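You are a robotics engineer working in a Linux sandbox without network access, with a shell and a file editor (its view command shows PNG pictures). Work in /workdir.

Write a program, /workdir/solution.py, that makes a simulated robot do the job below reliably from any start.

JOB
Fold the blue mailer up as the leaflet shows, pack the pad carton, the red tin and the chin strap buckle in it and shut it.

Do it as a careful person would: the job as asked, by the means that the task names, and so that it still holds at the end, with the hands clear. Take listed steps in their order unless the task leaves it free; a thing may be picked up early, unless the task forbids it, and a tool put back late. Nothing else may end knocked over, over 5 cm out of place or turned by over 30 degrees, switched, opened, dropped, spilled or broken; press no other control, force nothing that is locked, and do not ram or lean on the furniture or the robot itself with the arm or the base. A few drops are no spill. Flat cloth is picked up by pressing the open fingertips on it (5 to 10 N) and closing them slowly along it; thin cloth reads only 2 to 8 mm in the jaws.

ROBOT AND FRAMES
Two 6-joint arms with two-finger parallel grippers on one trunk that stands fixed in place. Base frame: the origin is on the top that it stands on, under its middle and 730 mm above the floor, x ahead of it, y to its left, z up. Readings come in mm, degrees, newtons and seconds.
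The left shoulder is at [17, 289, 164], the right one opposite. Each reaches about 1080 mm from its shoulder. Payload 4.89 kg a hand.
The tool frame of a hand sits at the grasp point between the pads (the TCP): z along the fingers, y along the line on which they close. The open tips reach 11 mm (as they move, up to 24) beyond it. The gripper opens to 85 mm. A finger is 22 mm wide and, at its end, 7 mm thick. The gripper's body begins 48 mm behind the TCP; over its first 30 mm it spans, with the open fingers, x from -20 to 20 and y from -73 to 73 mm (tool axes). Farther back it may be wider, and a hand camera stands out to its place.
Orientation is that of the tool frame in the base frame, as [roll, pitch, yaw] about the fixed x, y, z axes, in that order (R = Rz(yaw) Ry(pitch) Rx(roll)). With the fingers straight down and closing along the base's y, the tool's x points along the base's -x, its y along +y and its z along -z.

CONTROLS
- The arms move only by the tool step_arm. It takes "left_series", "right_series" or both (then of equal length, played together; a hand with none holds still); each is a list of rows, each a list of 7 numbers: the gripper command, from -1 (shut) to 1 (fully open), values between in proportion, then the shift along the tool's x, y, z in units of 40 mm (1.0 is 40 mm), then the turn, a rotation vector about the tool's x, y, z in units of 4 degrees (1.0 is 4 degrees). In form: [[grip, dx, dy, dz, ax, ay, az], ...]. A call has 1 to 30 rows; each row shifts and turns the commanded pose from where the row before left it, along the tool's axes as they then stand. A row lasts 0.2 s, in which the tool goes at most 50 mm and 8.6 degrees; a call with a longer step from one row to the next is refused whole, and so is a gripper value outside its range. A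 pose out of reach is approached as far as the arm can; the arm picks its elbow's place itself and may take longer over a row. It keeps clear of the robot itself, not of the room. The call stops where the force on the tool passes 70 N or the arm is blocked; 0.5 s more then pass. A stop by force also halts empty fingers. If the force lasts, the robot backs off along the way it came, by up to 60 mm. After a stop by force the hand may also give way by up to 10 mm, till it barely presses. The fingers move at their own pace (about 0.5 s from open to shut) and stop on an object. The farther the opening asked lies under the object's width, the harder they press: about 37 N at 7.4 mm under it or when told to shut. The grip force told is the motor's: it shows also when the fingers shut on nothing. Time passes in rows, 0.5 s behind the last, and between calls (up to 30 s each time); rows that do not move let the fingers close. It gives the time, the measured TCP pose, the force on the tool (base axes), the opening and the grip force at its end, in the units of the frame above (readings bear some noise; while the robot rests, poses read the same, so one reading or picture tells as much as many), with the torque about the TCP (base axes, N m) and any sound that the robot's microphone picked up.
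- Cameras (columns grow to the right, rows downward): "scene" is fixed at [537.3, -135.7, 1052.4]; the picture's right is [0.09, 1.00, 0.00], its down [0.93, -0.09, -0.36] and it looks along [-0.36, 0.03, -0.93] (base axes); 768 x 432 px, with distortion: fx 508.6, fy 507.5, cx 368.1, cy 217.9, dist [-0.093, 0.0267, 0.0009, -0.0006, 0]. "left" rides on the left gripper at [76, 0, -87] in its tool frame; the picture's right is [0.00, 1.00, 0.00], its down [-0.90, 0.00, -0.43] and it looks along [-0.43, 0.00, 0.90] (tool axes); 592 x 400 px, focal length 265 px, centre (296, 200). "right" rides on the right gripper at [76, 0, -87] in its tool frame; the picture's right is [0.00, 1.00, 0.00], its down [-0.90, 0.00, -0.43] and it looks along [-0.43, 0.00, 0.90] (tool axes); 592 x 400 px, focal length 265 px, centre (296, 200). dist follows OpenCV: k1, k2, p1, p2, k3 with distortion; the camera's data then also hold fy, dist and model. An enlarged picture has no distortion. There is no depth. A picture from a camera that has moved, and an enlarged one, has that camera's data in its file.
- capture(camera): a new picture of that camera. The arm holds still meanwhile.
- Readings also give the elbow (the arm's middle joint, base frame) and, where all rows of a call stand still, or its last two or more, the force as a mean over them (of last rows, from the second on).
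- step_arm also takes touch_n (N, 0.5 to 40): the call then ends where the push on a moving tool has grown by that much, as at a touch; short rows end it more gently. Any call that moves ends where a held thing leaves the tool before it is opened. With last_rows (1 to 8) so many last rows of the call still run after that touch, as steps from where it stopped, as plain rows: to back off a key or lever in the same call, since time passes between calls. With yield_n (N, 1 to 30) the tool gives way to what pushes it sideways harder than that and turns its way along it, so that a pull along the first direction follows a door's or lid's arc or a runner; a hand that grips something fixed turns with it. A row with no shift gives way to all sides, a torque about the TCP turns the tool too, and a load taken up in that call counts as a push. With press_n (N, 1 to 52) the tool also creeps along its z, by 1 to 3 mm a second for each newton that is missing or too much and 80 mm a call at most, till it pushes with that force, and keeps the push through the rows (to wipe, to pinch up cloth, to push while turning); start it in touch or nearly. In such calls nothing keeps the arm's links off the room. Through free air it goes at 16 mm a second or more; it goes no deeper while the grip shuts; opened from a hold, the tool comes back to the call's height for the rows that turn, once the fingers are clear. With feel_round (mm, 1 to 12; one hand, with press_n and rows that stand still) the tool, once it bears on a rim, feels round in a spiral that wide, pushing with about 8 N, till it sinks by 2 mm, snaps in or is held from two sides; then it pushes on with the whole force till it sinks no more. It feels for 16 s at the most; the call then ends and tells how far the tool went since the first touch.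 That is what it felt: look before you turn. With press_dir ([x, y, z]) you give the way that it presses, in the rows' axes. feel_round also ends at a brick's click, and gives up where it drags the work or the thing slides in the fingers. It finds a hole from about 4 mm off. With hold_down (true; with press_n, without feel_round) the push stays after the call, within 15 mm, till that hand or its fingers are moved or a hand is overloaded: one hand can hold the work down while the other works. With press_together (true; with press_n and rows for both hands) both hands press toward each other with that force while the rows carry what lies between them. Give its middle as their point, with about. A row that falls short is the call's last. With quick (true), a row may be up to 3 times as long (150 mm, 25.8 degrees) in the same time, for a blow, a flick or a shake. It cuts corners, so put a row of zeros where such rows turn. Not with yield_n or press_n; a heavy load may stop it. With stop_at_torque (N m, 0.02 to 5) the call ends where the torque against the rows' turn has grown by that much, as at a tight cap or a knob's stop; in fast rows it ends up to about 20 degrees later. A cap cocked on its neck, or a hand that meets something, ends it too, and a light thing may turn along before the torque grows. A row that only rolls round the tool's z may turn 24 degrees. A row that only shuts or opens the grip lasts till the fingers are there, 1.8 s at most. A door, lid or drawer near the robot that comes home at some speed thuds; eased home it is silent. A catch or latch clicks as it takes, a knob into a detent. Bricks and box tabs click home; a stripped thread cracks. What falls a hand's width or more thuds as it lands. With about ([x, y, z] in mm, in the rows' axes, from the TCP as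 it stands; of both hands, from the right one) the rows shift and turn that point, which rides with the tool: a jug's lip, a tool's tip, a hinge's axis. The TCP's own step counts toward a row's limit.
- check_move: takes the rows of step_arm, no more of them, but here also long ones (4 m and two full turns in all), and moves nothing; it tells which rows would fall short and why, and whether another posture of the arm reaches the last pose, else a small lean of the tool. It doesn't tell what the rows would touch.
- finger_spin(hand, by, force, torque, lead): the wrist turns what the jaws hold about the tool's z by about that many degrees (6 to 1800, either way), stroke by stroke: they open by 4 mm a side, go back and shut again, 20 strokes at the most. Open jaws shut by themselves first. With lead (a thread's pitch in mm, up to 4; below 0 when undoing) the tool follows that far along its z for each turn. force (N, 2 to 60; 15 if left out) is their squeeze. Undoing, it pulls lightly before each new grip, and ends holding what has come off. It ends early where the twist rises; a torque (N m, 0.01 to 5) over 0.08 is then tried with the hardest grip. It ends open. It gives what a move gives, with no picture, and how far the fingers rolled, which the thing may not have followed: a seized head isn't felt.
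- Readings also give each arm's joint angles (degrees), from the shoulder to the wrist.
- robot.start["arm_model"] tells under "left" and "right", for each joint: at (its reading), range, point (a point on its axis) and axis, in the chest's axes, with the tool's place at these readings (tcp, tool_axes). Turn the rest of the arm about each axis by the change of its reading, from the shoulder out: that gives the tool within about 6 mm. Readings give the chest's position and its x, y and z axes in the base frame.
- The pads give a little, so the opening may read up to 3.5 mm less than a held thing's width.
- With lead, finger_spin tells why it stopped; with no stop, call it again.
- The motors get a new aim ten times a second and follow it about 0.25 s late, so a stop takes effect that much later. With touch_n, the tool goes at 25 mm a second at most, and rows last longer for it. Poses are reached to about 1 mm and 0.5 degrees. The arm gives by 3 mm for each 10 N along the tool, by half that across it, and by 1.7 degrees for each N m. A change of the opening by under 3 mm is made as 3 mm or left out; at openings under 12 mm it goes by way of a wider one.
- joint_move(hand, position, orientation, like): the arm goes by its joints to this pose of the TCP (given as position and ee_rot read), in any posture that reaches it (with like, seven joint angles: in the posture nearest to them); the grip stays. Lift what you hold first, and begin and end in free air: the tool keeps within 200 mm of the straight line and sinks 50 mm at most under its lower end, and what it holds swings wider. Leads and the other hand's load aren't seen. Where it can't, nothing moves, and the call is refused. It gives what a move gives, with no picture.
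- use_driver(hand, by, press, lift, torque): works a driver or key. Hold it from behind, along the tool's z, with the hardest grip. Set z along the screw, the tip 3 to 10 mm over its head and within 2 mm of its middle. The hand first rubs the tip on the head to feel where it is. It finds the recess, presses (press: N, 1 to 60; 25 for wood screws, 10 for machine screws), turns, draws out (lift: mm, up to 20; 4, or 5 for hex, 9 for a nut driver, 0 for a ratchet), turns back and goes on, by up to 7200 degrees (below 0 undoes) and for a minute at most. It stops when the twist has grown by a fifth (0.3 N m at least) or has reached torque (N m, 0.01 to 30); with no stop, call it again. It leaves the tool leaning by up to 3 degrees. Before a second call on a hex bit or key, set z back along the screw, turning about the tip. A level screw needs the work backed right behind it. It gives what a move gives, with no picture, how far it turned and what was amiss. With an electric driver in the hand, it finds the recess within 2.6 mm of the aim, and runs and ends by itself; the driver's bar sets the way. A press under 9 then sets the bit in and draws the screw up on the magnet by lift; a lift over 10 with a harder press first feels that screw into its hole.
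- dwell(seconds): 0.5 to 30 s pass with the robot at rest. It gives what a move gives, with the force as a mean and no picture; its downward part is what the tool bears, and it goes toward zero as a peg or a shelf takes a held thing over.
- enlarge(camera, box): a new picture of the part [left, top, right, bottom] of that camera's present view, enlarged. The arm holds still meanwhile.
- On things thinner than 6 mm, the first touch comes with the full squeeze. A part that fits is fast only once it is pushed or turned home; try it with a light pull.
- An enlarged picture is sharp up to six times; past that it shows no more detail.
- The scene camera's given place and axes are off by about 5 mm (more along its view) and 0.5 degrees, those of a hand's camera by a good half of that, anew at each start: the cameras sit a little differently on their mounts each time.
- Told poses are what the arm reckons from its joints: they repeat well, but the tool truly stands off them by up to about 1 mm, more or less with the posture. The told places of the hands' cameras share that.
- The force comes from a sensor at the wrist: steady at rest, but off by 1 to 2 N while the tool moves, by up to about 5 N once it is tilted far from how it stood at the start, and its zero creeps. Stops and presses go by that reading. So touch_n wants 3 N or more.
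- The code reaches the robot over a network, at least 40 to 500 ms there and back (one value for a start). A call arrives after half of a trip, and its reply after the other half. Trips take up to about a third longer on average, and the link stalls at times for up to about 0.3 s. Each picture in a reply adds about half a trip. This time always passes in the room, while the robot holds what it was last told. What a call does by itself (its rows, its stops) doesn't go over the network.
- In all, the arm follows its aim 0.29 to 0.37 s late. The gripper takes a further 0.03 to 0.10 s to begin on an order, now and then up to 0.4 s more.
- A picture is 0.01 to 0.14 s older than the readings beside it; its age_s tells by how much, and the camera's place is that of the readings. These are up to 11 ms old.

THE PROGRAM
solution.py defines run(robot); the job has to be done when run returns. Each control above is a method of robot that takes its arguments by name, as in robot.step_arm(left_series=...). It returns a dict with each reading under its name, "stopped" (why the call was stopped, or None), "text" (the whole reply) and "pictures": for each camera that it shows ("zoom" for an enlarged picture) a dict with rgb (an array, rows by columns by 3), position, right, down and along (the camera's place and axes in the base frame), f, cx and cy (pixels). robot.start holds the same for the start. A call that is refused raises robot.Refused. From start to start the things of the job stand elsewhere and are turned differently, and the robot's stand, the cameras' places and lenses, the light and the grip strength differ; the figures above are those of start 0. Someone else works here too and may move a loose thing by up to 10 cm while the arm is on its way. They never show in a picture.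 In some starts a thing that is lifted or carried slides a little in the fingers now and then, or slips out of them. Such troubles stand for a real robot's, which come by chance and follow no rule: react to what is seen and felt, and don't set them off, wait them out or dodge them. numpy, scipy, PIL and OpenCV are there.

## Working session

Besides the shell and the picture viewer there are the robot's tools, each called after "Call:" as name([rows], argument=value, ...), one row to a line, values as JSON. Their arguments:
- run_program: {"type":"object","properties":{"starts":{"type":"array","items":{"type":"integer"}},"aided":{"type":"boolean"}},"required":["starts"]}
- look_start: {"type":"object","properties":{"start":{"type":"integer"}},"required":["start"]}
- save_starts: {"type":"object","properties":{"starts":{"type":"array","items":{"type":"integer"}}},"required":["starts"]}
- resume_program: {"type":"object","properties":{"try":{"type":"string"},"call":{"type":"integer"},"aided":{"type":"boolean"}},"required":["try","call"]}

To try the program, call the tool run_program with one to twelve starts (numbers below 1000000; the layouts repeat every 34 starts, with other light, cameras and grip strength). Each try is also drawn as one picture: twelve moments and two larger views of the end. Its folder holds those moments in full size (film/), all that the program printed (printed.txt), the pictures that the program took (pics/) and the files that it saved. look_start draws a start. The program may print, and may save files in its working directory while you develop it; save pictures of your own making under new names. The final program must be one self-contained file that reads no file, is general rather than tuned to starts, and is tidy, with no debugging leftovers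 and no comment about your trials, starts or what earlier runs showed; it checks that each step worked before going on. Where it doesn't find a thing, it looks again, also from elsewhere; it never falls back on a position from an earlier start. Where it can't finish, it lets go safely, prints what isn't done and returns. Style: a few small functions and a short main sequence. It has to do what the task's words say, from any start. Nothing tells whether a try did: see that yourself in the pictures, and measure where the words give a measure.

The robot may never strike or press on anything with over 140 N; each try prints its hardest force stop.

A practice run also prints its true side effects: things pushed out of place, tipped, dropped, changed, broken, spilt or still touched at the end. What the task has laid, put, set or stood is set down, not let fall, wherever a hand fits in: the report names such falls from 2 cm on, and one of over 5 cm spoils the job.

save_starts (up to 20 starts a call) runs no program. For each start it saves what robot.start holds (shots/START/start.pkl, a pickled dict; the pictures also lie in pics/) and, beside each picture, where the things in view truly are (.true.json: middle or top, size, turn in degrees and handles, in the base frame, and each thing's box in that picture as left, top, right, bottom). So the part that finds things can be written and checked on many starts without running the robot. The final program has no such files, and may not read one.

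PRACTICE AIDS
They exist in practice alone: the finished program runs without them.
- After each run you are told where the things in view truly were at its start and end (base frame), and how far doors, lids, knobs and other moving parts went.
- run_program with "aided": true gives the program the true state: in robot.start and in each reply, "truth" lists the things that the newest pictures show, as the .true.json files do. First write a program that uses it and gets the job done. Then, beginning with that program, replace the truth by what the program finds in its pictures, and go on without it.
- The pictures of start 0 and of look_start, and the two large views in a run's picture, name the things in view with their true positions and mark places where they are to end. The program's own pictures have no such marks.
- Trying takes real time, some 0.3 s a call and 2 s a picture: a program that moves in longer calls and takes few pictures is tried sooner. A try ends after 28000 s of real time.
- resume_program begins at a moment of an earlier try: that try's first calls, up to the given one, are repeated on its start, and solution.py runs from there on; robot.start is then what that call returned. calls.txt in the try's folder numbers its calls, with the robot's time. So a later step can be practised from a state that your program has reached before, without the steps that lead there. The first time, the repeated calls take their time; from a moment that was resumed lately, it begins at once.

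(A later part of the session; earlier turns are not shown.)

```bash
cd /workdir && cat dev/fold.py
```

```text
class Box:
    """The mailer's frame: x along the front wall, y towards the lid."""

    def __init__(self):
        self.angles, self.edge = {}, None
        self.place((0, 0), 0)

    def place(self, centre, yaw):
        self.c, self.yaw, self.R = A([centre[0], centre[1], 0.]), yaw, rot(Z, yaw)

    def at(self, tip, R, gap=0):
        return self.c + self.R @ A(tip, float), self.R @ R, gap

    def stand(self, lid=False):
        """The folding place, where the flat lid overhangs the table, or the place for work on the lid."""
        return A([self.edge - 90, -50] if lid else [self.edge - 77, -60])

    def hand(self, side):
        return HANDS[int(side * self.R[1, 0] < 0)]

    def side(self, hand):
        return 1 if hand == self.hand(1) else -1


def wall(end, angle):
    """Foot, direction upwards and inner normal of the front (-1) or back (1) wall."""
    return A([0, end * 56.5, 1.5]), end * Y * cos(angle) + Z * sin(angle), Z * cos(angle) - end * Y * sin(angle)


def against(point, push, R):
    """The place of shut fingertips that push on a point of a panel."""
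    return point - push * (np.abs(push @ R[:, :2]) @ [11, 7.5]), R


def above(point, height):
    return A([point[0][0], point[0][1], height]), *point[1:]


def drawn_back(point, mm):
    return point[0] - point[1][:, 2] * mm, *point[1:]


def leave(arms, hand, *shifts):
    """Takes a pressing hand off its work, into free air."""
    arms.go(hand, *[arms.here(hand, shift) for shift in shifts], mm=20)
    arms.sync(hand)
    arms.pressed.discard(hand)


def let_go(arms, hand, gap=25):
    """Opens the fingers and draws back: by the way that the hand came, if it has taken the front wall."""
    arms.sync(hand)
    arms.pressed.discard(hand)
    arms.laden.discard(hand)
    shifts = [[0, 0, 0]] * 3 + arms.gripping.pop(hand, [[0, 0, -70]])
    arms.go(hand, *[arms.here(hand, arms.aim[hand][1] @ shift, gap) for shift in shifts], mm=20)


def release(arms, hand):
    if hand in arms.gripping:
        let_go(arms, hand)
    if hand in arms.pressed:
        leave(arms, hand, 30 * Z)


def risen(arms, hand):
    """The waypoint straight above a hand, clear of the lid, with the hand upright."""
    tip, R, gap = above(arms.here(hand), HIGH)
    return tip, join(split(hand, tip, R) * Z), gap


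def rise(arms, hand):
    release(arms, hand)
    if arms.here(hand)[0][2] < HIGH - 5:
        arms.go(hand, risen(arms, hand))


def stand_off(arms, hand):
    place = A([460, 300, HIGH] if hand == 'left' else [430, -320, HIGH])
    if np.linalg.norm(arms.here(hand)[0] - place) > 5:
        rise(arms, hand)
        arms.go(hand, (place, DOWN, 0))


def withdraw(arms, box, hand):
    """Sets down what a hand carries, lets go and rises: sideways from under the lid, by the gate where it is tight."""
    arms.sync(hand)
    if hand in arms.laden and arms.squeezing(hand):
        arms.go(hand, above(arms.here(hand), 3), mm=5, touch_n=5)
    tip, R, _ = arms.here(hand)
    if R[2, 2] > 0 and tip[2] < 80:
        arms.go(hand, arms.here(hand, box.R @ X * (260 - (tip - box.c) @ box.R @ X)))
    elif tip[2] < HIGH - 5:
        let_go(arms, hand, min(arms.opening(hand) + 15, 85))
        if box.edge and elbow_room(hand, risen(arms, hand), box.edge) < 0:
            go_home(arms, box, hand, pose_of(arms.here(hand)))
    rise(arms, hand)


def recover(arms, box):
    """After a mishap: draws both hands back, the one that holds the box down last; then one that the other hindered."""
    for hand in sorted(HANDS, key=lambda hand: hand in arms.pressed) * 2:
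        for _ in range(2):
            try:
                withdraw(arms, box, hand)
                stand_off(arms, hand)
                break
            except Failed as error:
                print(f'Drawing the {hand} hand back: {error}')


def attempt(arms, action, box, *arguments):
    """Gives what an action gives, or None, with the hands drawn back, if it is interrupted."""
    try:
        return action(arms, box, *arguments)
    except Failed as error:
        print(f'Interrupted: {error}')
        recover(arms, box)


def persist(arms, action, *arguments):
    """Gives what an action gives, at the second go if the first is interrupted."""
    result = attempt(arms, lambda *given: [action(*given)], *arguments)
    return result[0] if result else action(arms, *arguments)


def travel(arms, hand, goal, height):
    """Up, across and down to 15 mm short of the goal, the rest slowly."""
    release(arms, hand)
    here = arms.here(hand)
    arms.go(hand, above(here, max(height, here[0][2])), above(goal, max(height, goal[0][2])), above(goal, goal[0][2] + 15))
    arms.sync(hand)
    arms.go(hand, goal, mm=6)


def hold(arms, hand, point, newtons, height=None):
    """Keeps the box down with shut fingertips on a point."""
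    travel(arms, hand, point, height or max(100, arms.here(hand)[0][2]))
    arms.press(hand, -Z, newtons, *[arms.here(hand)] * 5, hold_down=True)


def front_grip(box, side, slant):
    """The place and axes of a grip on the front wall, slanting to one side but keeping off a folded wing."""
    foot, up, _ = wall(-1, np.clip(box.angles['front'], 86, 89))
    aside = 12 if ('wing', side) in box.angles else 28
    return foot + side * aside * X + (34 if slant else 30) * up, tool(-up - side * X * slant, side * X)


def take_front(arms, box, side, slant=.45):
    hand, (tip, R) = box.hand(side), front_grip(box, side, slant)
    shifts = A([[0, -30, 48], [0, -5, 42], [0, 0, 0]] if ('wing', side) in box.angles else [-55 * R[:, 2], [0, 0, 0]])
    travel(arms, hand, box.at(tip + shifts[0], R, 38), max(100, arms.here(hand)[0][2]))
    arms.go(hand, *[box.at(tip + shift, R, 38) for shift in shifts[1:]], mm=20)
    arms.gripping[hand] = list(shifts[::-1] @ R)
    arms.go(hand, *[box.at(tip, R)] * 3)
    show(arms,box,'gripped',hand[0])
    if not 1.2 < arms.opening(hand) < 6:
        raise Failed('the front wall is not in the fingers')


def turn_box(arms, box, hand, place, yaw, slant=.45):
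    """Takes the box by its front wall, slides it to a place and turns it there."""
    side, way = box.side(hand), []
    take_front(arms, box, side, slant)
    for angle in np.linspace(box.yaw, yaw, 2 + int(abs(yaw - box.yaw) / 15)):
        box.place(place, angle)
        way.append(box.at(*front_grip(box, side, slant)))
    arms.go(hand, *way, mm=22, deg=5.5)


def settle(arms, box):
    """Brings the box to the folding place unless it stands there."""
    for _ in range(4):
        if np.linalg.norm(box.c[:2] - box.stand() - [4, 0]) < 12 and abs(box.yaw + 72) < 6:
            return
        stand_off(arms, 'left')
        turn_box(arms, box, 'right', box.stand(), -72, 0)
        look(arms, box, 'right')
    raise Failed('the mailer is not at the folding place')


def pry(arms, box, hand, u):
    """Lifts the flat front wall by a fingertip pushed against its cut edge, whose height is felt on the card."""
    at, up = lambda v, z: box.at([u, v, z], tool(-Z, Y)), lambda angle: box.R @ wall(-1, angle)[1]
    travel(arms, hand, at(-100, 6.5), 100)
    arms.go(hand, at(-100, -.5), mm=.7, touch_n=4); show(arms,box,'card',hand[0])
    low = arms.tip(hand)[2] - 2.4
    arms.go(hand, at(-100, 8), at(-138, 8), mm=15)
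    arms.go(hand, at(-138, low), at(-138, low), at(-134, low), mm=4); show(arms,box,'low',hand[0])
    arms.press(hand, box.R @ Y, 14, *[arms.here(hand)] * 7); show(arms,box,'edge',hand[0])
    for a in range(0, 75, 15):
        arms.press(hand, -up(a + 5), 14, *[arms.here(hand, 62.5 * (up(b) - up(a))) for b in range(a + 3, a + 16, 3)])
        show(arms,box,'pry',hand[0])
        if np.linalg.norm(arms.tip(hand) - at(-56.5, 1.5)[0]) < 52:
            raise Failed('the front wall has slipped off the finger')
    box.angles = {'front': 45}
    leave(arms, hand, box.R @ [0, -20, 8], box.R @ [0, -55, -5])


def sweep(box, hinge, flat, up, reach, R):
    """The fingertips' waypoint on a panel's outer face, by its angle and a distance from it."""
    def at(angle, off=0):
        out, push = flat * cos(angle) + up * sin(angle), up * cos(angle) - flat * sin(angle)
        return box.at(*against(hinge + reach * out - (1.5 + off) * push, push, R(angle)))
    return at


def overfold(arms, hand, at, first, top, last, seconds=5):
    """Folds a panel well past its place, so that it springs back to it."""
    arms.go(hand, *[at(a) for a in np.linspace(first, top, int((top - first) / 8))], mm=15)
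    arms.wait(seconds)
    arms.go(hand, *[at(a) for a in np.linspace(top, last, int((top - last) / 10))], mm=15)


def raise_front(arms, box, side):
    hand = box.hand(side)
    def pin(u, v, tilt):
        points = [box.at([-side * u, v, 8], lean(ahead * Y - side * X, tilt, -side * X)) for ahead in (.35, -.2, -.8)]
        return roomiest(other(hand), box, points, 15)
    stand_off(arms, hand)
    hold(arms, other(hand), pin(35, 15, 18), 48, 150)
    look(arms, box, hand)
    if 'front' not in box.angles:
        pry(arms, box, hand, side * 27)
    hold(arms, other(hand), pin(65, 38, 15), 35, 30)
    R = tool(-wall(-1, 55)[1], Y)
    arms.go(hand, *[box.at([side * 40, -135, z], R) for z in (arms.here(hand)[0][2], 20)])
    overfold(arms, hand, sweep(box, A([side * 40, -56.5, 1.5]), -Y, Z, 48, lambda angle: R), 40, 155, 65)
    arms.go(hand, box.at([side * 40, -115, 60], R))


def raise_back(arms, box, side):
    """Reaches under the lid where it overhangs the table and swings the back wall up."""
    settle(arms, box)
    hand = box.hand(side)
    def at(angle, u, off=0):
        foot, up, inward = wall(1, angle)
        R = tool(-wall(1, min(angle - 47, 50))[1] - .55 * X, X)
        return box.at(*against(foot + u * X + np.interp(angle, [0, 50], [62, 45]) * up - (1.5 + off) * inward, inward, R))
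    on_floor, on_flap = box.at([-50, -22, 8], lean(-X, 15, -X)), box.at([-190, 0, 8], lean(1.5 * Y - X, 20, -X))
    travel(arms, hand, box.at([220, 120, 130], tool(-Z, X)), HIGH)
    hold(arms, other(hand), on_flap if 'back' in box.angles else on_floor, 35)
    arms.go(hand, box.at([260, 170, -20], tool(-wall(1, -10)[1] - .55 * X, X)), at(0, 200, 45), at(0, 40, 45), at(0, 40, 15))
    arms.go(hand, *[at(a, 40 - a / 2.5) for a in range(0, 91, 15)], mm=10)
    box.angles = {**box.angles, 'back': 55}
    arms.wait(2)
    arms.go(hand, *[at(a, 5) for a in (70, 50, 30)], at(30, -40), mm=12); state(arms,box,hand,'B')
    hold(arms, other(hand), on_flap, 45)
    overfold(arms, hand, lambda a: at(a, -40), 45, 162, 65, 16)
    arms.go(hand, at(65, -40, 40), at(90, 220, 70))


def fold_ears(arms, box, side):
    settle(arms, box)
    hand = box.hand(side)
    stand_off(arms, hand)
    hold(arms, other(hand), box.at([-side * 45, -8, 8], lean(-side * X, 15, -side * X)), 46)
    look(arms, box, hand)
    for end, room in ((-1, 26), (1, 22)):
        foot, up, inward = wall(end, 85)
        def R(angle):
            out = side * X if end < 0 else rot(-side * Z, np.clip(angle, 0, 90)) @ X * side
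            return tool(-Z - side * X * .18 - out * (0 if end < 0 else np.interp(angle, [15, 80], [.45, .2])), out)
        at = sweep(box, foot + side * 90 * X + 36 * up, side * X, inward, 38, R)
        travel(arms, hand, drawn_back(at(-15, room), 60), 100)
        arms.go(hand, at(-15, room))
        overfold(arms, hand, at, -15, 152, 70)
        arms.go(hand, drawn_back(at(70), 60))


def tilt_side(arms, box, side):
    """Tips the box over by its front wall, so that the table creases an outer side wall."""
    hand, hinge, (point, R) = box.hand(-side), A([side * 93.3, 0, 1.5]), front_grip(box, -side, .45)
    def at(angle):
        turn = rot(Y, side * angle)
        return box.at(hinge + turn @ (point - hinge) + [-side * angle, 0, min(angle / 3, 3)], turn @ R)
    arms.go(hand, *[at(a) for a in np.linspace(5, 62, 12)], mm=15, deg=5)
    arms.wait(3)
    arms.go(hand, *[at(a) for a in (55, 45, 35, 25, 15)], mm=15, deg=5)
    arms.go(hand, *[at(a) for a in (9, 5, 2, 0)], mm=15, deg=5, touch_n=20); show(arms,box,'tilted back',hand[0])
    box.angles = {**box.angles, ('outer', side): 29}


def nudge_back(arms, box, side):
    """Pushes the back wall upright by a wing, so that the side wall passes its ear."""
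    hand = box.hand(side)
    at = sweep(box, A([side * 128, 56.5, 1.5]), Y, Z, 128, lambda angle: tool(-Z, side * X))
    travel(arms, hand, at(90, 69), 230)
    arms.go(hand, at(90), at(90), mm=12); state(arms,box,hand,'B','lid','rW')
    arms.go(hand, at(90, 30), above(at(90, 30), 230))


def raise_side(arms, box, side):
    """Stands the side flap up and creases it along the top of the wall."""
    hand = box.hand(side)
    def at(u, z, tilt=14):
        R = lean(side * X, tilt, -side * X)
        return box.at(A([side * u, 0, z]) - R[:, 0] * 11, R)
    travel(arms, hand, at(228, 35, 8), 130)
    arms.go(hand, *[at(*p) for p in ((203, 45), (182, 77), (155, 98), (123, 111), (96, 112), (97, 82), (78, 79), (62, 75), (55, 69))], mm=12)
    arms.go(hand, at(100, 100, 8), at(180, 100, 0))


def roll_side(arms, box, side):
    """Rolls the inner wall over the ears with one finger while the other backs the outer wall."""
    hand = box.hand(side)
    def at(u, z, tilt=0, gap=45):
        R = lean(side * X, tilt, -Y)
        return box.at(A([side * u, 0, z]) - R[:, 1] * np.sign(R[0, 1]) * side * gap / 2, R, gap)
    arms.go(hand, at(230, 80))
    arms.go(hand, at(192, 72, 12), at(150, 58, 22), at(125, 55, 22), at(97, 55, 22), mm=12)
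    arms.go(hand, at(96, 52), at(96, 28), mm=4, deg=3)
    arms.go(hand, *[at(95.5, z, 0, gap) for z, gap in ((28, 35), (19, 30), (12, 25), (14, 17), (16, 10)) for _ in range(2)])
    for z in (16, 20, 24):
        arms.go(hand, at(95.5, z, 0, 0)); show(arms,box,'pinched',hand[0])
        if arms.opening(hand) < 12:
            break
    arms.press(hand, -Z, 42, *[arms.here(hand)] * 8); show(arms,box,'rolled',hand[0])
    let_go(arms, hand)
    arms.go(hand, above(arms.here(hand), 90))


def press_ridge(arms, box, side, v, newtons):
    hand, at = box.hand(side), lambda z: box.at([side * 89, v, z], tool(-Z, -Y))
    arms.go(hand, at(90), at(90))
    arms.go(hand, at(72), mm=6)
    arms.press(hand, -Z, newtons, *[arms.here(hand)] * 10); show(arms,box,'ridge',hand[0])
    leave(arms, hand, 30 * Z)


def fold_side(arms, box, side):
    """Rolls a side wall in and presses on it till both of its tabs have clicked."""
    settle(arms, box)
    hand, clicks, flat = box.hand(side), arms.clicks, ('outer', side) not in box.angles
    stand_off(arms, hand)
    take_front(arms, box, -side)
    if flat:
        tilt_side(arms, box, side)
    arms.press(other(hand), -Z, 15, *[arms.here(other(hand))] * 5, hold_down=True)
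    view = look(arms, box, hand)
    log('  outer seen',box.seen['outer',side],stands(box, view, ('outer', side)))
    if flat and not (box.seen['outer', side] > 22 and stands(box, view, ('outer', side))):
        del box.angles['outer', side]
        raise Failed('the side wall has not creased')
    if box.angles['back'] < 85:
        nudge_back(arms, box, side)
        look(arms, box, hand)
    raise_side(arms, box, side)
    box.angles = {**box.angles, **parts(ROLL, side, 48)}
    roll_side(arms, box, side)
    for v, newtons in ((0, 18), (-22, 28), (15, 28)):
        press_ridge(arms, box, side, v, newtons)
        if arms.clicks >= clicks + 2:
            break
```

```bash
cd /workdir && cp -r dev dev_bak11 && ls runs | tail -30; ls runs/084* | head -30; grep -rl "short by" runs/08[2-5]* 2>/dev/null | head -20
```

```text
082_start439
082_start440
082_start441
082_start442
082_start458
083_start443
083_start444
083_start445
083_start446
083_start447
083_start448
083_start449
083_start450
083_start451
083_start452
083_start453
083_start454
084_start455
084_start456
084_start457
084_start459
084_start460
084_start461
084_start462
084_start463
084_start464
084_start465
084_start467
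084_start487
085_start460
runs/084_start455:
calls.txt
film
film.png
pics
printed.txt
solution.py

runs/084_start456:
calls.txt
film
film.png
pics
printed.txt
solution.py

runs/084_start457:
calls.txt
film
film.png
pics
printed.txt
solution.py

runs/084_start459:
calls.txt
film
film.png
pics
printed.txt
runs/082_start424/solution.py
runs/082_start432/solution.py
runs/082_start434/solution.py
runs/082_start435/solution.py
runs/082_start436/solution.py
runs/082_start437/solution.py
runs/082_start438/solution.py
runs/082_start439/solution.py
runs/082_start440/solution.py
runs/082_start441/solution.py
runs/082_start442/solution.py
runs/082_start458/solution.py
runs/083_start443/solution.py
runs/083_start444/solution.py
runs/083_start445/solution.py
runs/083_start446/solution.py
runs/083_start447/solution.py
runs/083_start448/solution.py
runs/083_start449/solution.py
runs/083_start450/solution.py
```

```bash
cd /workdir && cat dev/main.py dev/lid.py dev/marg2.py
```

```text
def find_things(arms, box, items):
    for again in range(3):
        views = survey(arms, again)
        find_blank(box, views)
        agrees = fit(box, views, list(arms.mount.values()))
        log('survey',agrees.mean(),len(agrees),box.c,box.yaw,*arms.mount.values())
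        if agrees.sum() > max(.45 * len(agrees), 100):
            box.place(box.c, wrap(box.yaw, 90))
            box.edge = find_edge(views)
            return [search(arms, box, item, views) for item in items]
        for mount in arms.mount.values():
            mount[:] = 0
    raise Failed('the mailer is nowhere to be seen')


def fold(arms, box, action, side, angles):
    """Makes a fold, again if need be, till pictures show the creases at these angles."""
    for _ in range(4):
        attempt(arms, action, box, side)
        if persist(arms, folded, box, box.hand(side), angles):
            return
    raise Failed('the fold does not show')


def run(robot):
    robot=Spy(robot)
    arms, box = Arms(robot), Box()
    items = [Item('pad carton', 80, 48, (80, 48, 17), 'white', 'orange', (22, 0, 49), squeeze=5),
             Item('red tin', 44, 44, (44, 44, 17), 'red', 'red', (-25, 25, -52)),
             Item('chin strap buckle', 67, 37, (62, 30, 13), 'black', 'orange', (-11, -8, -11))]
    steps = [('finding the things', find_things, items),
             ('clearing the way', clear_way, items),
             ('raising the front wall', fold, raise_front, -1, {'front': 84, **pair('front ear', -9)}),
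             ('raising the back wall', fold, raise_back, 1, {'back': 89, **pair('back ear', -19)}),
             *[('turning ears in', fold, fold_ears, side, {'front': 76, 'back': 79, **parts(EARS, side, 84)}) for side in (1, -1)],
             ('rolling the right wall in', fold, fold_side, 1, {'front': 88, 'back': 88, **parts(EARS + ROLL, 1, 90)}),
             ('rolling the left wall in', fold, fold_side, -1, {'front': 90, 'back': 90, 'lid': -1, **parts(EARS + ROLL, -1, 90)}),
             *[(f'packing the {item.name}', pack, item, items[i + 1:]) for i, item in enumerate(items)],
             ('folding a wing', fold, fold_wing, -1, {('wing', -1): 91}),
             ('folding the tuck', fold, fold_tuck, 1, {'tuck': 67}),
             ('folding a wing', fold, fold_wing, 1, {('wing', 1): 91}),
             ('shutting the lid', fold, shut_lid, 1, {'front': 90, 'lid': 90, 'tuck': 90, **pair('wing', 90)}),
             ('pressing the lid home', press_lid, 1)]
    for i, (name, step, *arguments) in enumerate(steps):
        try:
            log('==',name)
            step(arms, box, *arguments)
        except (Failed, robot.Refused) as error:
            recover(arms, box)
            print(f'Stopped: {error}. Not done:', ', '.join(name for name, *_ in steps[i:]))
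            return
    for hand in HANDS:
        stand_off(arms, hand)
    print('The mailer is folded, packed and shut.')
    log('real',time.time()-robot.t0,arms.now['t'])


def lid_point(lid, tuck=0, reach=0, off=0):
    """A point of the tuck, by the lid's angle from upright, the tuck's own and the way along and off it."""
    way = lambda angle: Z * cos(angle) - Y * sin(angle)
    return A([0, 58.3, 63.8]) + 110.8 * way(lid) + reach * way(lid + tuck) + off * way(lid + tuck - 90)


def present(arms, box, side):
    """One hand turns a side of the box to the other hand and holds the box there."""
    hand = box.hand(side)
    stand_off(arms, hand)
    turn_box(arms, box, other(hand), box.stand(lid=True), -58 if side > 0 else -128)
    arms.press(other(hand), -Z, 8, *[arms.here(other(hand))] * 5, hold_down=True)
    look(arms, box, hand)


def fold_tuck(arms, box, side):
    """Takes the tuck by its end and turns it over."""
    hand = box.hand(side)
    def at(angle, gap=0):
        return box.at(lid_point(-2, angle, 21) + side * 52 * X, rot(X, angle - 2) @ tool(-side * X * cos(18) - Z * sin(18), Z), gap)
    present(arms, box, side)
    travel(arms, hand, drawn_back(at(0, 30), 70), 240)
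    arms.go(hand, at(0, 30), mm=20)
    arms.go(hand, at(0), at(0)); show(arms,box,'tuck gripped',hand[0])
    arms.go(hand, *[at(a) for a in range(10, 121, 10)], deg=5); show(arms,box,'tuck top',hand[0])
    arms.wait(3)
    arms.go(hand, *[at(a) for a in range(110, 69, -10)], deg=5)
    arms.go(hand, *[at(70, 25)] * 3, drawn_back(at(70, 25), 110), mm=20)


def fold_wing(arms, box, side):
    """Sweeps a wing round with one finger and squeezes it against the lid, which the other backs."""
    hand, R = box.hand(side), tool(-side * X * cos(30) - Z * sin(30), Z)
    def at(out, ahead, gap=50):
        """The waypoint by the leading finger's pad, measured from the wing's crease."""
        return box.at(A([side * (82.4 + out), 60.5 - ahead + gap / 2, 120]) - 11 * R[:, 0], R, gap)
    arc = lambda a: at(40 * cos(a) + 1.5 * sin(a), 40 * sin(a) - 7.5 * (a < 90) - 1.5 * cos(a))
    present(arms, box, side)
    travel(arms, hand, at(36, -22), HIGH)
    arms.go(hand, *[arc(a) for a in (0, 15, 30, 45, 60, 70, 85, 95, 110, 125)], at(-42, 33, 38), mm=6); show(arms,box,'wing',hand[0])
    arms.go(hand, *[at(-42, 19, 20.5)] * 3)
    arms.wait(4); show(arms,box,'wing top',hand[0])
    arms.go(hand, at(-42, 33, 38), at(-42, 33, 38), arc(125), arc(110), at(15, 40), above(at(20, 40), 200), mm=12)


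def shut_lid(arms, box, side):
    """One finger pushes the lid down while the other leads the tuck in behind the front wall."""
    hand, R = box.hand(side), tool(-Z, side * X)
    def at(lid, tuck, behind, clear=0):
        rear, front = lid_point(lid, 0, -behind, 1.5), lid_point(lid, tuck, 28, 1.5)
        return box.at((rear + front) / 2 + side * 15 * X, tool(np.cross(X, front - rear), side * X), np.linalg.norm(front - rear) + clear)
    top = lambda lid: box.at(lid_point(lid, 0, -20, 1.5) + side * 15 * X - 25 * Y, R, 50)
    for wing in (-1, 1):
        if box.seen['wing', wing] < 86:
            fold_wing(arms, box, wing)
    stand_off(arms, hand)
    if abs(box.yaw + 76) > 5:
        turn_box(arms, box, other(hand), box.stand(lid=True), -76)
    look(arms, box, other(hand))
    hold(arms, other(hand), box.at([-side * 98, -15, 70], lean(-side * X, 18, -side * X)), 35); show(arms,box,'ridge held')
    look(arms, box, hand)
    if min(box.seen['wing', wing] for wing in (-1, 1)) < 86:
        raise Failed('a wing stands out')
    travel(arms, hand, drawn_back(at(-2, 67, 12, 14), 25), 240)
    arms.go(hand, drawn_back(at(-2, 67, 12, 14), 3), mm=6); show(arms,box,'over',hand[0])
    way = ((5, 70, 12), (15, 72, 14), (30, 80, 18), (42, 92, 22), (52, 106, 26), (58, 114, 28), (64, 112, 26), (69, 107, 23), (73, 101, 20))
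    box.angles = {**box.angles, 'lid': 13}
    if arms.go(hand, *[at(*p) for p in way], top(73), top(80), top(87), mm=5, deg=4, touch_n=14):
        raise Failed('the lid meets something')
    show(arms,box,'down',hand[0])
    press_lid(arms, box, side)


def press_lid(arms, box, side):
    """Presses on the lid's front edge and feels that it has come down between the side walls."""
    hand = box.hand(side)
    travel(arms, hand, box.at([side * 15, -42, 76], tool(-Z, side * X)), 110)
    for newtons in (6, 12):
        arms.press(hand, -Z, newtons, *[arms.here(hand)] * 10); show(arms,box,'pressed',hand[0])
    if arms.tip(hand)[2] > 65:
        raise Failed('the lid stands proud')
    leave(arms, hand, 15 * Z, 70 * Z)
import sys,inspect,glob,re,numpy as np
sys.path[:0]=['/workdir']
import solution as S
from solution import *
exec(inspect.getsource(S.elbow_room).replace('def elbow_room','def terms').replace('return min(','return ('),S.__dict__)
def bends(d,dy,side,end):
    box=Box(); box.edge=350; box.place(box.stand()+d,-72+dy); hand=box.hand(side); room={-1:26,1:22}[end]
    foot, up, inward = wall(end, 85)
    def R(angle):
        out = side * X if end < 0 else rot(-side * Z, np.clip(angle, 0, 90)) @ X * side
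        return tool(-Z - side * X * .18 - out * (0 if end < 0 else np.interp(angle, [15, 80], [.45, .2])), out)
    at = sweep(box, foot + side * 90 * X + 36 * up, side * X, inward, 38, R)
    P={'hover':drawn_back(at(-15,room),60),'start':at(-15,room),**{a:at(a) for a in range(-15,153,15)},'off':drawn_back(at(70),60)}
    return {k:159-S.terms(hand,p,350)[4]/6 for k,p in P.items()}
for side in(1,-1):
    for end in(-1,1):
        b=bends(A([0,0]),0,side,end); m=lambda d,y:max(bends(A(d),y,side,end).values())
        print(side,end,{k:round(float(v),1) for k,v in b.items() if v>155.5},'per 10mm x,y / 5deg:',[round(float(v-m([0,0],0)),2) for v in(m([10,0],0),m([0,10],0),m([0,0],5))])
D=[]
for f in glob.glob('/workdir/runs/0[67]*/log.txt'):
    on=False
    for l in open(f):
        if l.startswith('=='): on=any(w in l for w in('back wall','ears','rolling','packing'))
        m=re.search(r'(CHECK|LOOK).*err \[(\S+) (\S+)\] (\S+) .*M\[(\S+) (\S+) \S+\] (\S+)',l)
        if on and m:
            ex,ey,ea,x,y,a=map(float,m.groups()[1:]); D.append([x+ex-(323 if x>298 else 273),y+ey+60,a+ea+72])
D=A(D); print(len(D)); print(np.percentile(D,[1,5,25,50,75,95,99],axis=0).round(1).T)
```

```bash
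cd /workdir && cat dev/items.py
```

```text
LIFT = A([0, 0, 24, 0, 0])


class Item:
    """A thing to pack: its size, that of its plain body, its colour as a whole and one that it shows somewhere,
    its slot in the box (x, y, x when pushed aside) and how far under its width the fingers may be told to close."""

    def __init__(self, name, length, width, body=None, colour=None, mark=None, slot=None, squeeze=16):
        self.name, self.length, self.width, self.body, self.colour, self.mark = name, length, width, body, colour, mark
        self.slot, self.squeeze, self.round, self.c, self.yaw, self.tried = slot, squeeze, length == width, None, 0, []

    def hand(self):
        return HANDS[int(self.c[1] < -60)]

    def outline(self, centre, yaw, size=None):
        corners = [(cos(a), sin(a), 0) for a in range(0, 360, 20)] if self.round else [(1, 1, 0), (-1, 1, 0), (-1, -1, 0), (1, -1, 0)]
        return A(corners) * (size or (self.length, self.width, 0)) / 2 @ rot(Z, yaw).T + [*centre[:2], 0]


def around(centre, reach):
    """An area of the table: x from, to, y from, to."""
    return np.repeat(centre[:2], 2) + reach * A([-1, 1, -1, 1])


def locate(view, item, area, edge):
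    """Score, place and yaw of an item's best match within an area."""
    def find(area, z, step, shape, yaws, ring):
        points = grid(area[0] - 72, area[1] + 72, area[2] - 72, area[3] + 72, z, step)
        (shade, seen), (marks, _) = (view.plan(getattr(view, colour), points) for colour in (item.colour, item.mark))
        within = np.pad(seen[72 // step:-72 // step, 72 // step:-72 // step], 72 // step)
        weight = np.clip(cv2.blur(marks * seen, (60 // step,) * 2) / .008, .45, 1) * within
        floor = seen & (points[..., 0] > edge)
        shade[floor] += (.5 - shade[floor]) * shade[floor].sum() / (floor.sum() + 1)
        return match(np.where(seen, shade, .5), points, lambda yaw: [shape(yaw)], [0] if item.round else yaws, ring, weight)
    def silhouette(yaw):
        foot = item.outline((x, y), yaw, item.body)
        return np.vstack([foot, view.shadow(foot + item.body[2] * Z, 0)]) - [x, y, 0]
    _, (x, y), yaw = find(area, 8, 4, lambda yaw: item.outline((0, 0), yaw), range(0, 180, 15), 14)
    return find(around((x, y), 16), 0, 1, silhouette, yaw + np.arange(-20, 21, 1.5), 6)


def grip(pose, gap=0):
    """The waypoint for a pose: x, y, height of the item's foot, the camera's heading, the hand's lean that way."""
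    x, y, z, heading, tilt = pose
    way = rot(Z, heading) @ X
    return A([x, y, z + 4.5 + 11 * sin(abs(tilt))]), lean(way, tilt, way), gap


def pose_of(point):
    """The pose of a waypoint."""
    (x, y, z), R, _ = point
    heading = np.degrees(np.arctan2(R[1, 0], R[0, 0]))
    tilt = np.degrees(np.arcsin(-R[:, 2] @ rot(Z, heading) @ X))
    return A([x, y, z - 4.5 - 11 * sin(abs(tilt)), heading, tilt])


def swing(hand, *poses):
    """The poses on a way that curves round the arm's own foot."""
    x0, y0, _ = SHOULDER[hand]
    def polar(x, y, z, heading, tilt):
        angle = np.degrees(np.arctan2(y - y0, x - x0))
        return angle, np.hypot(x - x0, y - y0), z, wrap(heading - angle, -150 * SIGN[hand]), tilt
    steps = [polar(*poses[0])]
    for pose in poses[1:]:
        n = 2 + int(np.max(np.abs(np.subtract(polar(*pose), steps[-1])) / [8, 40, 40, 14, 14]))
        steps += list(np.linspace(steps[-1], polar(*pose), n)[1:])
    return [A([x0 + r * cos(a), y0 + r * sin(a), z, a + turn, tilt]) for a, r, z, turn, tilt in steps]


def balls(*rods):
    """Centres and radii of balls strung along rods (end, end, radius)."""
    return np.vstack([np.column_stack([np.linspace(a, b, 9), [radius] * 9]) for a, b, radius in rods])


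def apart(a, b):
    return (cdist(a[:, :3], b[:, :3]) - a[:, 3:] - b[:, 3]).min()


def elbow_room(hand, point, edge, standing=np.zeros((1, 4))):
    """How far (mm) the arm at a waypoint keeps from itself, its joints' ends, the pole, the wall, the vice and what stands."""
    (tip, R, _), sign, shoulder = point, SIGN[hand], SHOULDER[hand]
    wrist, ahead = tip - 260 * R[:, 2], rot(Z, bearing(hand, tip, R)) @ X
    across = np.cross(ahead, Z) * sign
    link = unit(np.cross(across, R[:, 2])) * sign
    out, up = (wrist - 100 * link - shoulder) @ np.column_stack([ahead, Z])
    bend = np.degrees(np.arccos(np.clip((out ** 2 + up ** 2 - 425 ** 2 - 392 ** 2) / (2 * 425 * 392), -1, 1)))
    rise = np.degrees(np.arctan2(out, up) - np.arctan2(392 * sin(bend), 425 + 392 * cos(bend)))
    elbow = shoulder + 425 * (ahead * sin(rise) + Z * cos(rise))
    roll = np.degrees(np.arctan2(R[:, 1] @ link, -R[:, 0] @ link))
    on = lambda x, y, z: tip + R @ A([x, y, z])
    near = balls((shoulder - 150 * Z, shoulder, 95), (shoulder, shoulder + 150 * across, 84),
                 (shoulder + 138 * across, elbow + 138 * across, 86))
    far = balls((wrist - 100 * link - 162 * across, wrist - 100 * link - 70 * across, 42), (wrist - 20 * link, wrist + 40 * link, 42),
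                (wrist, on(0, 0, -123), 40), (on(0, -50, -86), on(0, 50, -86), 28), (on(0, -25, -12), on(0, 25, -12), 21),
                (on(40, 0, -138), on(78, 0, -110), 21), (on(-48, 0, -148), on(-48, 0, -128), 20))
    room = balls((0 * Z, 70 * Z, 60), (0 * Z, 400 * Z, 25), ([edge - 55, 378, 216], [edge + 115, 378, 216], 10),
                 ([edge - 20, 460, 230], [edge + 80, 460, 230], 50), ([-100, -170, 100], [-100, 170, 100], 10))
    behind = min(elbow[0], (elbow + 150 * across)[0]) - 85 - (edge - 700)
    jaws = balls((on(0, -45, -45), on(0, 45, -45), 22), (on(-25, 0, -5), on(25, 0, -5), 26))
    return min(apart(near, far[18:]), apart(far, room), apart(np.vstack([far[27:], jaws]), standing), behind, 6 * (159 - bend), 5 * (bend - 15), 3 * (170 - abs(roll)))


def slack(hand, pose, box):
    return elbow_room(hand, grip(pose), box.edge, box.standing)


def gate(hand, edge):
    """The pose beside the folding place by which a hand leaves for its side of the table and returns."""
    return A([edge - 150, 85, 120, 198, 15] if hand == 'left' else [edge - 75, -215, 120, 198, 15])


def porch(hand, edge):
    """Where a hand comes down to the gate's height with its elbow clear of the wall."""
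    return gate(hand, edge) + A([60, -60, 0, 0, 0]) * (hand == 'right')


def backed(pose, mm):
    tip, R, _ = grip(pose)
    return pose - [*(R[:, 2] * mm), 0, 0]


def holds(item):
    """Poses and widths by which to take an item, the best first and by one end last, without those that failed twice."""
    turns = range(0, 360, 20) if item.round else (0, 180, 90, 270)
    found = [(A([*item.c, 0, item.yaw + turn, tilt]), item.length if turn % 180 else item.width)
             for tilt in (15, 25, 35, -35, -45) for turn in turns]
    ends = [(pose - [*rot(Z, pose[3]) @ X * (item.length - width) * .6, 0, 0], width) for pose, width in found if pose[4] == -45]
    found = sorted(found, key=lambda hold: abs(hold[0][4]) + 40 * (hold[1] > item.width)) + ends
    return [(pose, width) for pose, width in found if sum(np.abs(wrap(pose - old)).max() < 8 for old in item.tried) < 2]


def finger_room(pose, width, others):
    """How far the open fingers keep from other items."""
    tip, R, _ = grip(pose)
    fingers = [tip + side * R[:, 1] * (width / 2 + 12) + along * rot(Z, pose[3]) @ X for side in (-1, 1) for along in (-11, 0, 20)]
    gaps = [-cv2.pointPolygonTest(o.outline(o.c, o.yaw)[:, :2].astype('f4'), tuple(f[:2]), True) for o in others for f in fingers]
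    return 2 * min(gaps, default=99)


def free_floor(shapes):
    """Gives a function that tells how far an outline keeps from these outlines, seen from above."""
    cell = lambda points: np.clip(np.round(points[:, :2] / 4 + [75, 190]).astype(np.int32), 0, [249, 379])
    free = np.ones((380, 250), np.uint8)
    for shape in shapes:
        cv2.fillPoly(free, [cell(shape)], 0)
    far = np.minimum(cv2.distanceTransform(free, cv2.DIST_L2, 5).T, 99) * 4
    return lambda outline: far[tuple(cell(np.vstack([outline, (outline + np.roll(outline, 1, 0)) / 2])).T)].min()


def best(options, rating, enough):
    """The first option that is rated well enough, or else the best one; with its rating."""
    rated = [(-99, 1, None)]
    for option in options:
        rated.append((rating(option), -len(rated), option))
        if rated[-1][0] >= enough:
            break
    return max(rated)[::2]


def roomiest(hand, box, points, enough):
    return best(points, lambda point: elbow_room(hand, point, box.edge), enough)[1]


def way_slack(hand, box, *poses):
    return min(slack(hand, pose, box) for pose in swing(hand, *poses))


def access(hand, box, pose):
    """The slack in a pose and on the way from it to the gate."""
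    there = slack(hand, pose, box)
    return there if there < -20 else way_slack(hand, box, pose, backed(pose, 90), gate(hand, box.edge))


def choose_rest(item, pose, width, others, far, box, packing):
    """Where to set a held item down: out of the way, or else where it can be gripped anew for packing."""
    hand, near = item.hand(), free_floor([o.outline(o.c, o.yaw) for o in others])
    turns = range(0, 360, 60) if item.round else (0, 180) if width == item.width else (90, 270)
    def rating(to):
        outline = item.outline(to, item.yaw + to[3] - pose[3])
        if far(outline) < 16 or near(outline) < 36 or outline[:, 0].max() > box.edge - 15 or slack(hand, to, box) < 7:
            return -99
        if packing and all(access(hand, box, A([*to[:3], to[3] + turn, 15])) < 12 for turn in turns):
            return -99
        return min(way_slack(hand, box, pose + LIFT, to + LIFT), access(hand, box, to))
    options = [A([x, y * SIGN[hand], 0, pose[3] + turn, pose[4]])
               for x in np.arange(box.edge - 55, 5, -20) for y in range(140, 461, 20) for turn in range(-150, 181, 30)]
    aim = gate(hand, box.edge) if packing else pose
    options.sort(key=lambda to: np.hypot(*(to - aim)[:2]) + abs(to[3] - pose[3]) / 2)
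    return best(options, rating, min(7, slack(hand, pose + LIFT, box) - 2))


def choose_hold(item, others, far, box, packing):
    """A hold that the arm can reach, and the place of rest that it leads to: none if it leads straight into the box."""
    points = rim_points(box)[::5]
    box.standing = np.vstack([np.insert(points[points[:, 2] > 20], 3, 2, axis=1), [0, 0, 0, 0]])
    rating = lambda hold: min(finger_room(*hold, others), access(item.hand(), box, hold[0]))
    ranked = sorted([(min(rating(hold), 7), hold) for hold in holds(item)], key=lambda rated: -rated[0])
    for room, (pose, width) in ranked:
        if packing and room > 3 and pose[4] == 15 and width == item.width:
            return pose, width, None
    for room, (pose, width) in ranked[:8]:
        way, to = choose_rest(item, pose, width, others, far, box, packing)
        if way > min(room, 5) - 4 and room > -14:
            return pose, width, to
    raise Failed(f'the {item.name} is out of reach')


def follow(arms, hand, gap, *poses, **options):
    return arms.go(hand, *[grip(pose, gap) for pose in swing(hand, *poses)], **options)


def go_home(arms, box, hand, pose):
    follow(arms, hand, arms.gap[hand], pose, gate(hand, box.edge), porch(hand, box.edge))


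def find_item(box, item, views, area, least=.42):
    score, place, yaw = max((locate(view, item, area, box.edge) for view in views), key=lambda found: found[0])
    log('  find',item.name,round(score,2),place,yaw)
    if score > least:
        item.c, item.yaw = place, yaw
    return score > least


def spot(arms, box, hand, item, centre):
    return find_item(box, item, [picture(arms, hand)], around(centre, 120))


def search(arms, box, item, views):
    """Finds an item anywhere on the table, in the pictures given or else in new ones from other places."""
    for again in range(3):
        if find_item(box, item, survey(arms, again + 1) if again else views, (-30, box.edge, -530, 530)):
            return
    raise Failed(f'the {item.name} is nowhere to be seen')


def find_again(arms, box, item):
    search(arms, box, item, [look(arms, box, 'right'), *survey(arms, 1)])


def holding(arms, hand, width):
    return -12 < arms.opening(hand) - width < 4 and arms.squeezing(hand)


def take(arms, box, item, hand, pose, width):
    """Looks at an item again from close by and grips it; gives the pose, or None if the plan has to be made anew."""
    gap, was = min(width + 24, 85), (item.c, item.yaw)
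    stand_off(arms, other(hand))
    travel(arms, hand, grip(porch(hand, box.edge), gap), HIGH)
    follow(arms, hand, gap, porch(hand, box.edge), gate(hand, box.edge), backed(pose, 90), backed(pose, 90))
    if not spot(arms, box, hand, item, item.c):
        item.c = None
        return None
    shift, turn = item.c - was[0], 0 if item.round else wrap(2 * (item.yaw - was[1])) / 2
    if np.hypot(*shift) > 12 or abs(turn) > 12:
        return None
    pose = pose + [*shift, 0, turn, 0]
    arms.go(hand, grip(backed(pose, 70), gap), grip(backed(pose, 32), gap), mm=20)
    if not arms.go(hand, grip(pose, gap), mm=5, touch_n=6):
        arms.go(hand, *[grip(pose, min(width + 13, 85))] * 3, *[grip(pose, width - item.squeeze)] * 3)
        show(arms,box,f"gripped {arms.now[hand+'_finger_force']}",hand[0])
        if holding(arms, hand, width):
            arms.laden.add(hand)
            return pose
    arms.go(hand, *[arms.here(hand, gap=gap)] * 2, grip(backed(pose, 90), gap), mm=20)


def set_down(arms, hand, width, play, *poses):
    """Carries the held item along the poses and lowers it at the last till it touches; tells whether it got there."""
    to, gap = poses[-1], arms.gap[hand]
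    follow(arms, hand, gap, *poses[:-1], to + LIFT, mm=30)
    arms.sync(hand)
    if holding(arms, hand, width):
        arms.go(hand, grip(to + LIFT / 2, gap), mm=15)
    arrived = holding(arms, hand, width)
    if arrived:
        arms.go(hand, grip(to - LIFT / 6, gap), mm=2, touch_n=5)
        log('   set',arms.tip(hand),arms.opening(hand))
        arms.go(hand, *[arms.here(hand, Z * .5, min(width + play, 85))] * 3)
    arms.laden.discard(hand)
    arms.go(hand, *[grip(backed(to, mm), arms.gap[hand]) for mm in (30, 90, 90)], mm=20)
    return arrived


def push_aside(arms, box, hand, item):
    """Pushes an item towards a side wall, to make room for the next. The lean keeps the wrist off the lid."""
    u, v, end = item.slot
    side, behind = np.sign(end - u), item.width / 2 + 7.5
    at = lambda u, aside: box.at([u, v, 11], lean(aside * side * X - Y, 15 * np.hypot(1, aside), -Y))
    start = at(u - side * (behind + 7), .6)
    arms.go(hand, *[drawn_back(start, mm) for mm in (90, 90, 25)], mm=20)
    if not arms.go(hand, start, mm=5, touch_n=6):
        show(arms,box,'push from',hand[0])
        arms.go(hand, at(end - side * behind, .1), start, mm=8)
    arms.go(hand, drawn_back(start, 90), mm=20)


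def put_in(arms, box, item, hand, pose):
    """Sets an item down where the hand fits into the box and pushes it to its place; tells whether it shows there."""
    inside = lambda u, v, z: A([*(box.c + box.R @ [u, v, 0])[:2], z, box.yaw - 90, 15])
    u, v, end = item.slot
    if not set_down(arms, hand, item.width, 8, pose, backed(pose, 90), gate(hand, box.edge), inside(u, v - 22, 95), inside(u, v, 3)):
        return False
    if end != u:
        push_aside(arms, box, hand, item)
    return find_item(box, item, [look(arms, box, hand)], around(inside((u + end) / 2, v, 0), 40), .25)


def handle(arms, box, item, others, far, packing):
    """One go at moving an item: out of the way, or into the box. Tells whether it was seen afterwards."""
    hand = item.hand()
    pose, width, to = choose_hold(item, others, far, box, packing)
    item.tried.append(pose)
    log('hold',item.name,pose,width,to)
    held = take(arms, box, item, hand, pose, width)
    if held is not None and to is None:
        return put_in(arms, box, item, hand, held)
    seen = item.c is not None
    if held is not None:
        set_down(arms, hand, width, 20, held, held + LIFT, to)
        seen, pose = spot(arms, box, hand, item, to), to
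    go_home(arms, box, hand, backed(pose, 90))
    return seen


def move_item(arms, box, item, others, far, packing):
    """Handles an item and finds it again, whatever happens."""
    if not attempt(arms, handle, box, item, others, far, packing):
        persist(arms, find_again, box, item)


def clear_way(arms, box, items):
    """Moves the items out of the area that the blank sweeps on its way to the folding place."""
    start, end = box.c[:2], box.stand()
    far = free_floor([shape for t in np.linspace(0, 1, 6) for shape in outlines(start + t * (end - start), box.yaw, {})] +
                     [shape for yaw in np.arange(box.yaw, -73, -5) for shape in outlines(end, yaw, {'front': 85})])
    for _ in range(12):
        in_way = [item for item in items if far(item.outline(item.c, item.yaw)) < 10]
        if not in_way:
            return
        move_item(arms, box, in_way[0], [item for item in items if item is not in_way[0]], far, False)
    raise Failed('the way for the mailer is not clear')


def pack(arms, box, item, others):
    for _ in range(12):
        persist(arms, settle, box)
        move_item(arms, box, item, others, free_floor([Item('box', 330, 260).outline(box.c, box.yaw)]), True)
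        log('   in box at',(item.c - box.c[:2]) @ box.R[:2, :2],wrap(item.yaw-box.yaw))
        if (np.abs((item.c - box.c[:2]) @ box.R[:2, :2]) < [75, 45]).all():
            return
    raise Failed(f'the {item.name} is not in the box')
```

```bash
cd /workdir && ls runs/085_start460; grep -n -i "short\|reach" runs/085_start460/*.txt | cut -c1-600 | head -20; cat runs/084_start460/printed.txt; cat runs/083_start453/printed.txt; cat runs/084_start487/printed.txt; cat dev/dbg.py | head -80
```

```text
calls.txt
film
film.png
log.txt
printed.txt
solution.py
runs/085_start460/log.txt:1:["left hand out of reach, approached as far as the arm can: row 3 (row 3: the arm would meet the robot's body; short by 6.0 mm and 0.0 degrees)"]
runs/085_start460/log.txt:5:  NOTE 1 left hand out of reach, approached as far as the arm can: row 4 (row 4: the arm would meet the robot's body; short by 18.0 mm and 0.0 degrees)
runs/085_start460/log.txt:7:PRINT Drawing the left hand back: a pose is out of reach
runs/085_start460/log.txt:8:  NOTE 2 left hand out of reach, approached as far as the arm can: row 4 (row 4: the arm would meet the robot's body; short by 18.0 mm and 0.0 degrees)
runs/085_start460/log.txt:10:PRINT Drawing the left hand back: a pose is out of reach
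runs/085_start460/log.txt:15:  NOTE 6 left hand out of reach, approached as far as the arm can: row 4 (row 4: the arm would meet the robot's body; short by 18.0 mm and 0.0 degrees)
runs/085_start460/log.txt:17:PRINT Drawing the left hand back: a pose is out of reach
runs/085_start460/log.txt:18:  NOTE 7 left hand out of reach, approached as far as the arm can: row 4 (row 4: the arm would meet the robot's body; short by 18.0 mm and 0.0 degrees)
runs/085_start460/log.txt:20:PRINT Drawing the left hand back: a pose is out of reach
runs/085_start460/printed.txt:1:Drawing the left hand back: a pose is out of reach
runs/085_start460/printed.txt:2:Drawing the left hand back: a pose is out of reach
runs/085_start460/printed.txt:3:Drawing the left hand back: a pose is out of reach
runs/085_start460/printed.txt:4:Drawing the left hand back: a pose is out of reach
Interrupted: stopped in row 13 (left hand): the force on the tool passed its limit at 70 N (the readings are from after the stop); the commanded pose is now the measured one
Interrupted: a pose is out of reach
Drawing the left hand back: a pose is out of reach
Drawing the left hand back: a pose is out of reach
Drawing the left hand back: a pose is out of reach
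Drawing the left hand back: a pose is out of reach
The mailer is folded, packed and shut.
Interrupted: a pose is out of reach
Interrupted: a pose is out of reach
The mailer is folded, packed and shut.
Interrupted: the side wall has not creased
Interrupted: a pose is out of reach
Interrupted: a pose is out of reach
The mailer is folded, packed and shut.

# ---------------- development helpers
import time,json
np.set_printoptions(suppress=True,precision=1,linewidth=200)
def log(*a):
    with open('log.txt','a') as f: print(*a,file=f)
def fm(v): return '['+' '.join(f'{x:.1f}' for x in v)+']'
def short(n):
    n=n[12:]
    for a,b in(('left ','l'),('right ','r'),('front ear','FE'),('back ear','BE'),('outer wall','O'),('wall top','T'),('inner wall','I'),('lid wing','W'),('front wall','F'),('back wall','B')): n=n.replace(a,b)
    return n
class Spy:
    def __init__(s,robot):
        s.r=robot; s.start=robot.start; s.Refused=robot.Refused; s.T={}; s.n=0; s.note(robot.start); s.t0=time.time()
    def note(s,r):
        s.last=r.get('truth') or []
        for t in s.last:
            o=s.T.get(t['name'])
            if o and not t['name'].startswith('blue mailer ') and np.linalg.norm(A(o['centre'])-t['centre'])>6: log('  MOVED',s.n,t['name'],o['centre'],o.get('yaw'),'->',t['centre'],t.get('yaw'),t.get('tilt'))
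            s.T[t['name']]=t
    def __getattr__(s,k):
        def f(**kw):
            r=getattr(s.r,k)(**kw); s.n+=1; s.note(r)
            if k in('capture','enlarge') and s.last:
                with open('truth.txt','a') as fh: print(json.dumps([s.n,s.last]),file=fh)
            if r.get('stopped') and 'as was asked' not in r['stopped']: log('  STOP',s.n,r['stopped'][:140])
            if r.get('heard'): log('  HEARD',s.n,r['heard'])
            for l in r['text'].split('\n'):
                if l and k!='check_move' and l.split(':')[0].strip() not in r and not l.startswith('stopped') and k not in('capture','enlarge') or 'sound' in l or 'out of reach' in l: log('  NOTE',s.n,l[:200])
            return r
        return f
    def parts(s):
        o=[];m=''
        for t in s.last:
            if t['name']=='blue mailer': m=f"M{fm(t['centre'])} {t['yaw']} tilt {t['tilt']}"
            elif t['name'].startswith('blue') and 'now' in t and abs(t['now'])>.6: o.append(f"{short(t['name'])}={t['now']:.0f}")
        return m+' '+' '.join(sorted(o))
_print=print
def print(*a,**k):
    _print(*a,**k)
    if not k: log('PRINT',*a)
def lookinfo(arms,box,hand,moved,angles=None,before=None):
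    m=[t for t in arms.robot.last if t['name']=='blue mailer']; e=''
    if m: m=m[0]; e=f"err {fm(box.c[:2]-m['centre'][:2])} {wrap(2*(box.yaw-m['yaw']))/2:.1f}"
    else: e=f'{fm(box.c[:2])} {box.yaw:.1f}'
    if angles:
        seen=copy.copy(box); seen.angles=box.seen
        e+=' '+' '.join(f"{n if isinstance(n,str) else ''.join(w[0] for w in n[0].split())}={box.seen[n]:.0f}:{support(seen,before,n):.2f}:{left_behind(seen,before,n):.2f}" for n in angles if angles[n]>0)
    log(f"#{arms.robot.n} {'CHECK' if angles else 'LOOK'} {hand[0]} t={arms.now['t']:.0f} mv {moved and round(moved,1)} {box.agrees.mean():.2f}/{len(box.agrees)} {e} |",arms.robot.parts())
def show(arms,box,tag,hs='lr'):
    log(f"#{arms.robot.n} {tag} t={arms.now['t']:.0f}",*[f"{h[0]}{fm(box.R.T@(arms.tip(h)-box.c))} F{fm(box.R.T@A(arms.now[h+'_contact_force']))} g{arms.now[h+'_finger_gap']:.1f}" for h in HANDS if h[0] in hs],'|',arms.robot.parts())
def snap(arms,box,cam='scene',P=(0,20,50),w=260):
    rb=arms.robot
    if cam=='scene':
        if not hasattr(box,'cam'): box.cam=rb.start.get('pictures',{}).get('scene') or rb.capture(camera='scene')['pictures']['scene']
        p=box.cam; d=box.c+box.R@A(P,float)-p['position']; z=d@p['along']
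        u,v=p['cx']+p['f']*(d@p['right'])/z,p['cy']+p['f']*(d@p['down'])/z
        hh=w*432/768; l=int(max(0,min(768-w,u-w/2))); t=int(max(0,min(432-hh,v-hh/2)))
        rb.enlarge(camera='scene',box=[l,t,int(l+w),int(t+hh)])
    else: rb.capture(camera=cam)
    log(f'#{rb.n} snap',rb.parts())
def true_frame(arms,box):
    rb=arms.robot
    if not any(t['name']=='blue mailer' for t in rb.last): rb.capture(camera='scene')
    m=rb.T['blue mailer']; box.c=A([*m['centre'][:2],0.]); yaw=m['yaw']
    if abs((yaw-box.yaw+180)%360-180)>90: yaw+=180
    box.place(box.c,yaw)
def angs(arms,*names):
    P={short(p['name']):p['now'] for p in arms.robot.last if 'now' in p and p['name'].startswith('blue')}
    return ' '.join(f'{k}={P[k]:.1f}' for k in names if k in P)
def resumed(robot):
    robot=Spy(robot); arms=Arms(robot); box=Box(); box.place((0,0),-72); true_frame(arms,box); box.edge=400 if box.c[0]>300 else 350
    arms.gap={h:arms.gap[h]*(arms.gap[h]>10) for h in HANDS}
    return arms,box
def state(arms,box,hand,*names):
    log(arms.robot.n,f"t={arms.now['t']:.0f}",fm(box.R.T@(arms.tip(hand)-box.c)),'F',fm(box.R.T@A(arms.now[hand+'_contact_force'])),'g',arms.opening(hand),angs(arms,*names))
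```

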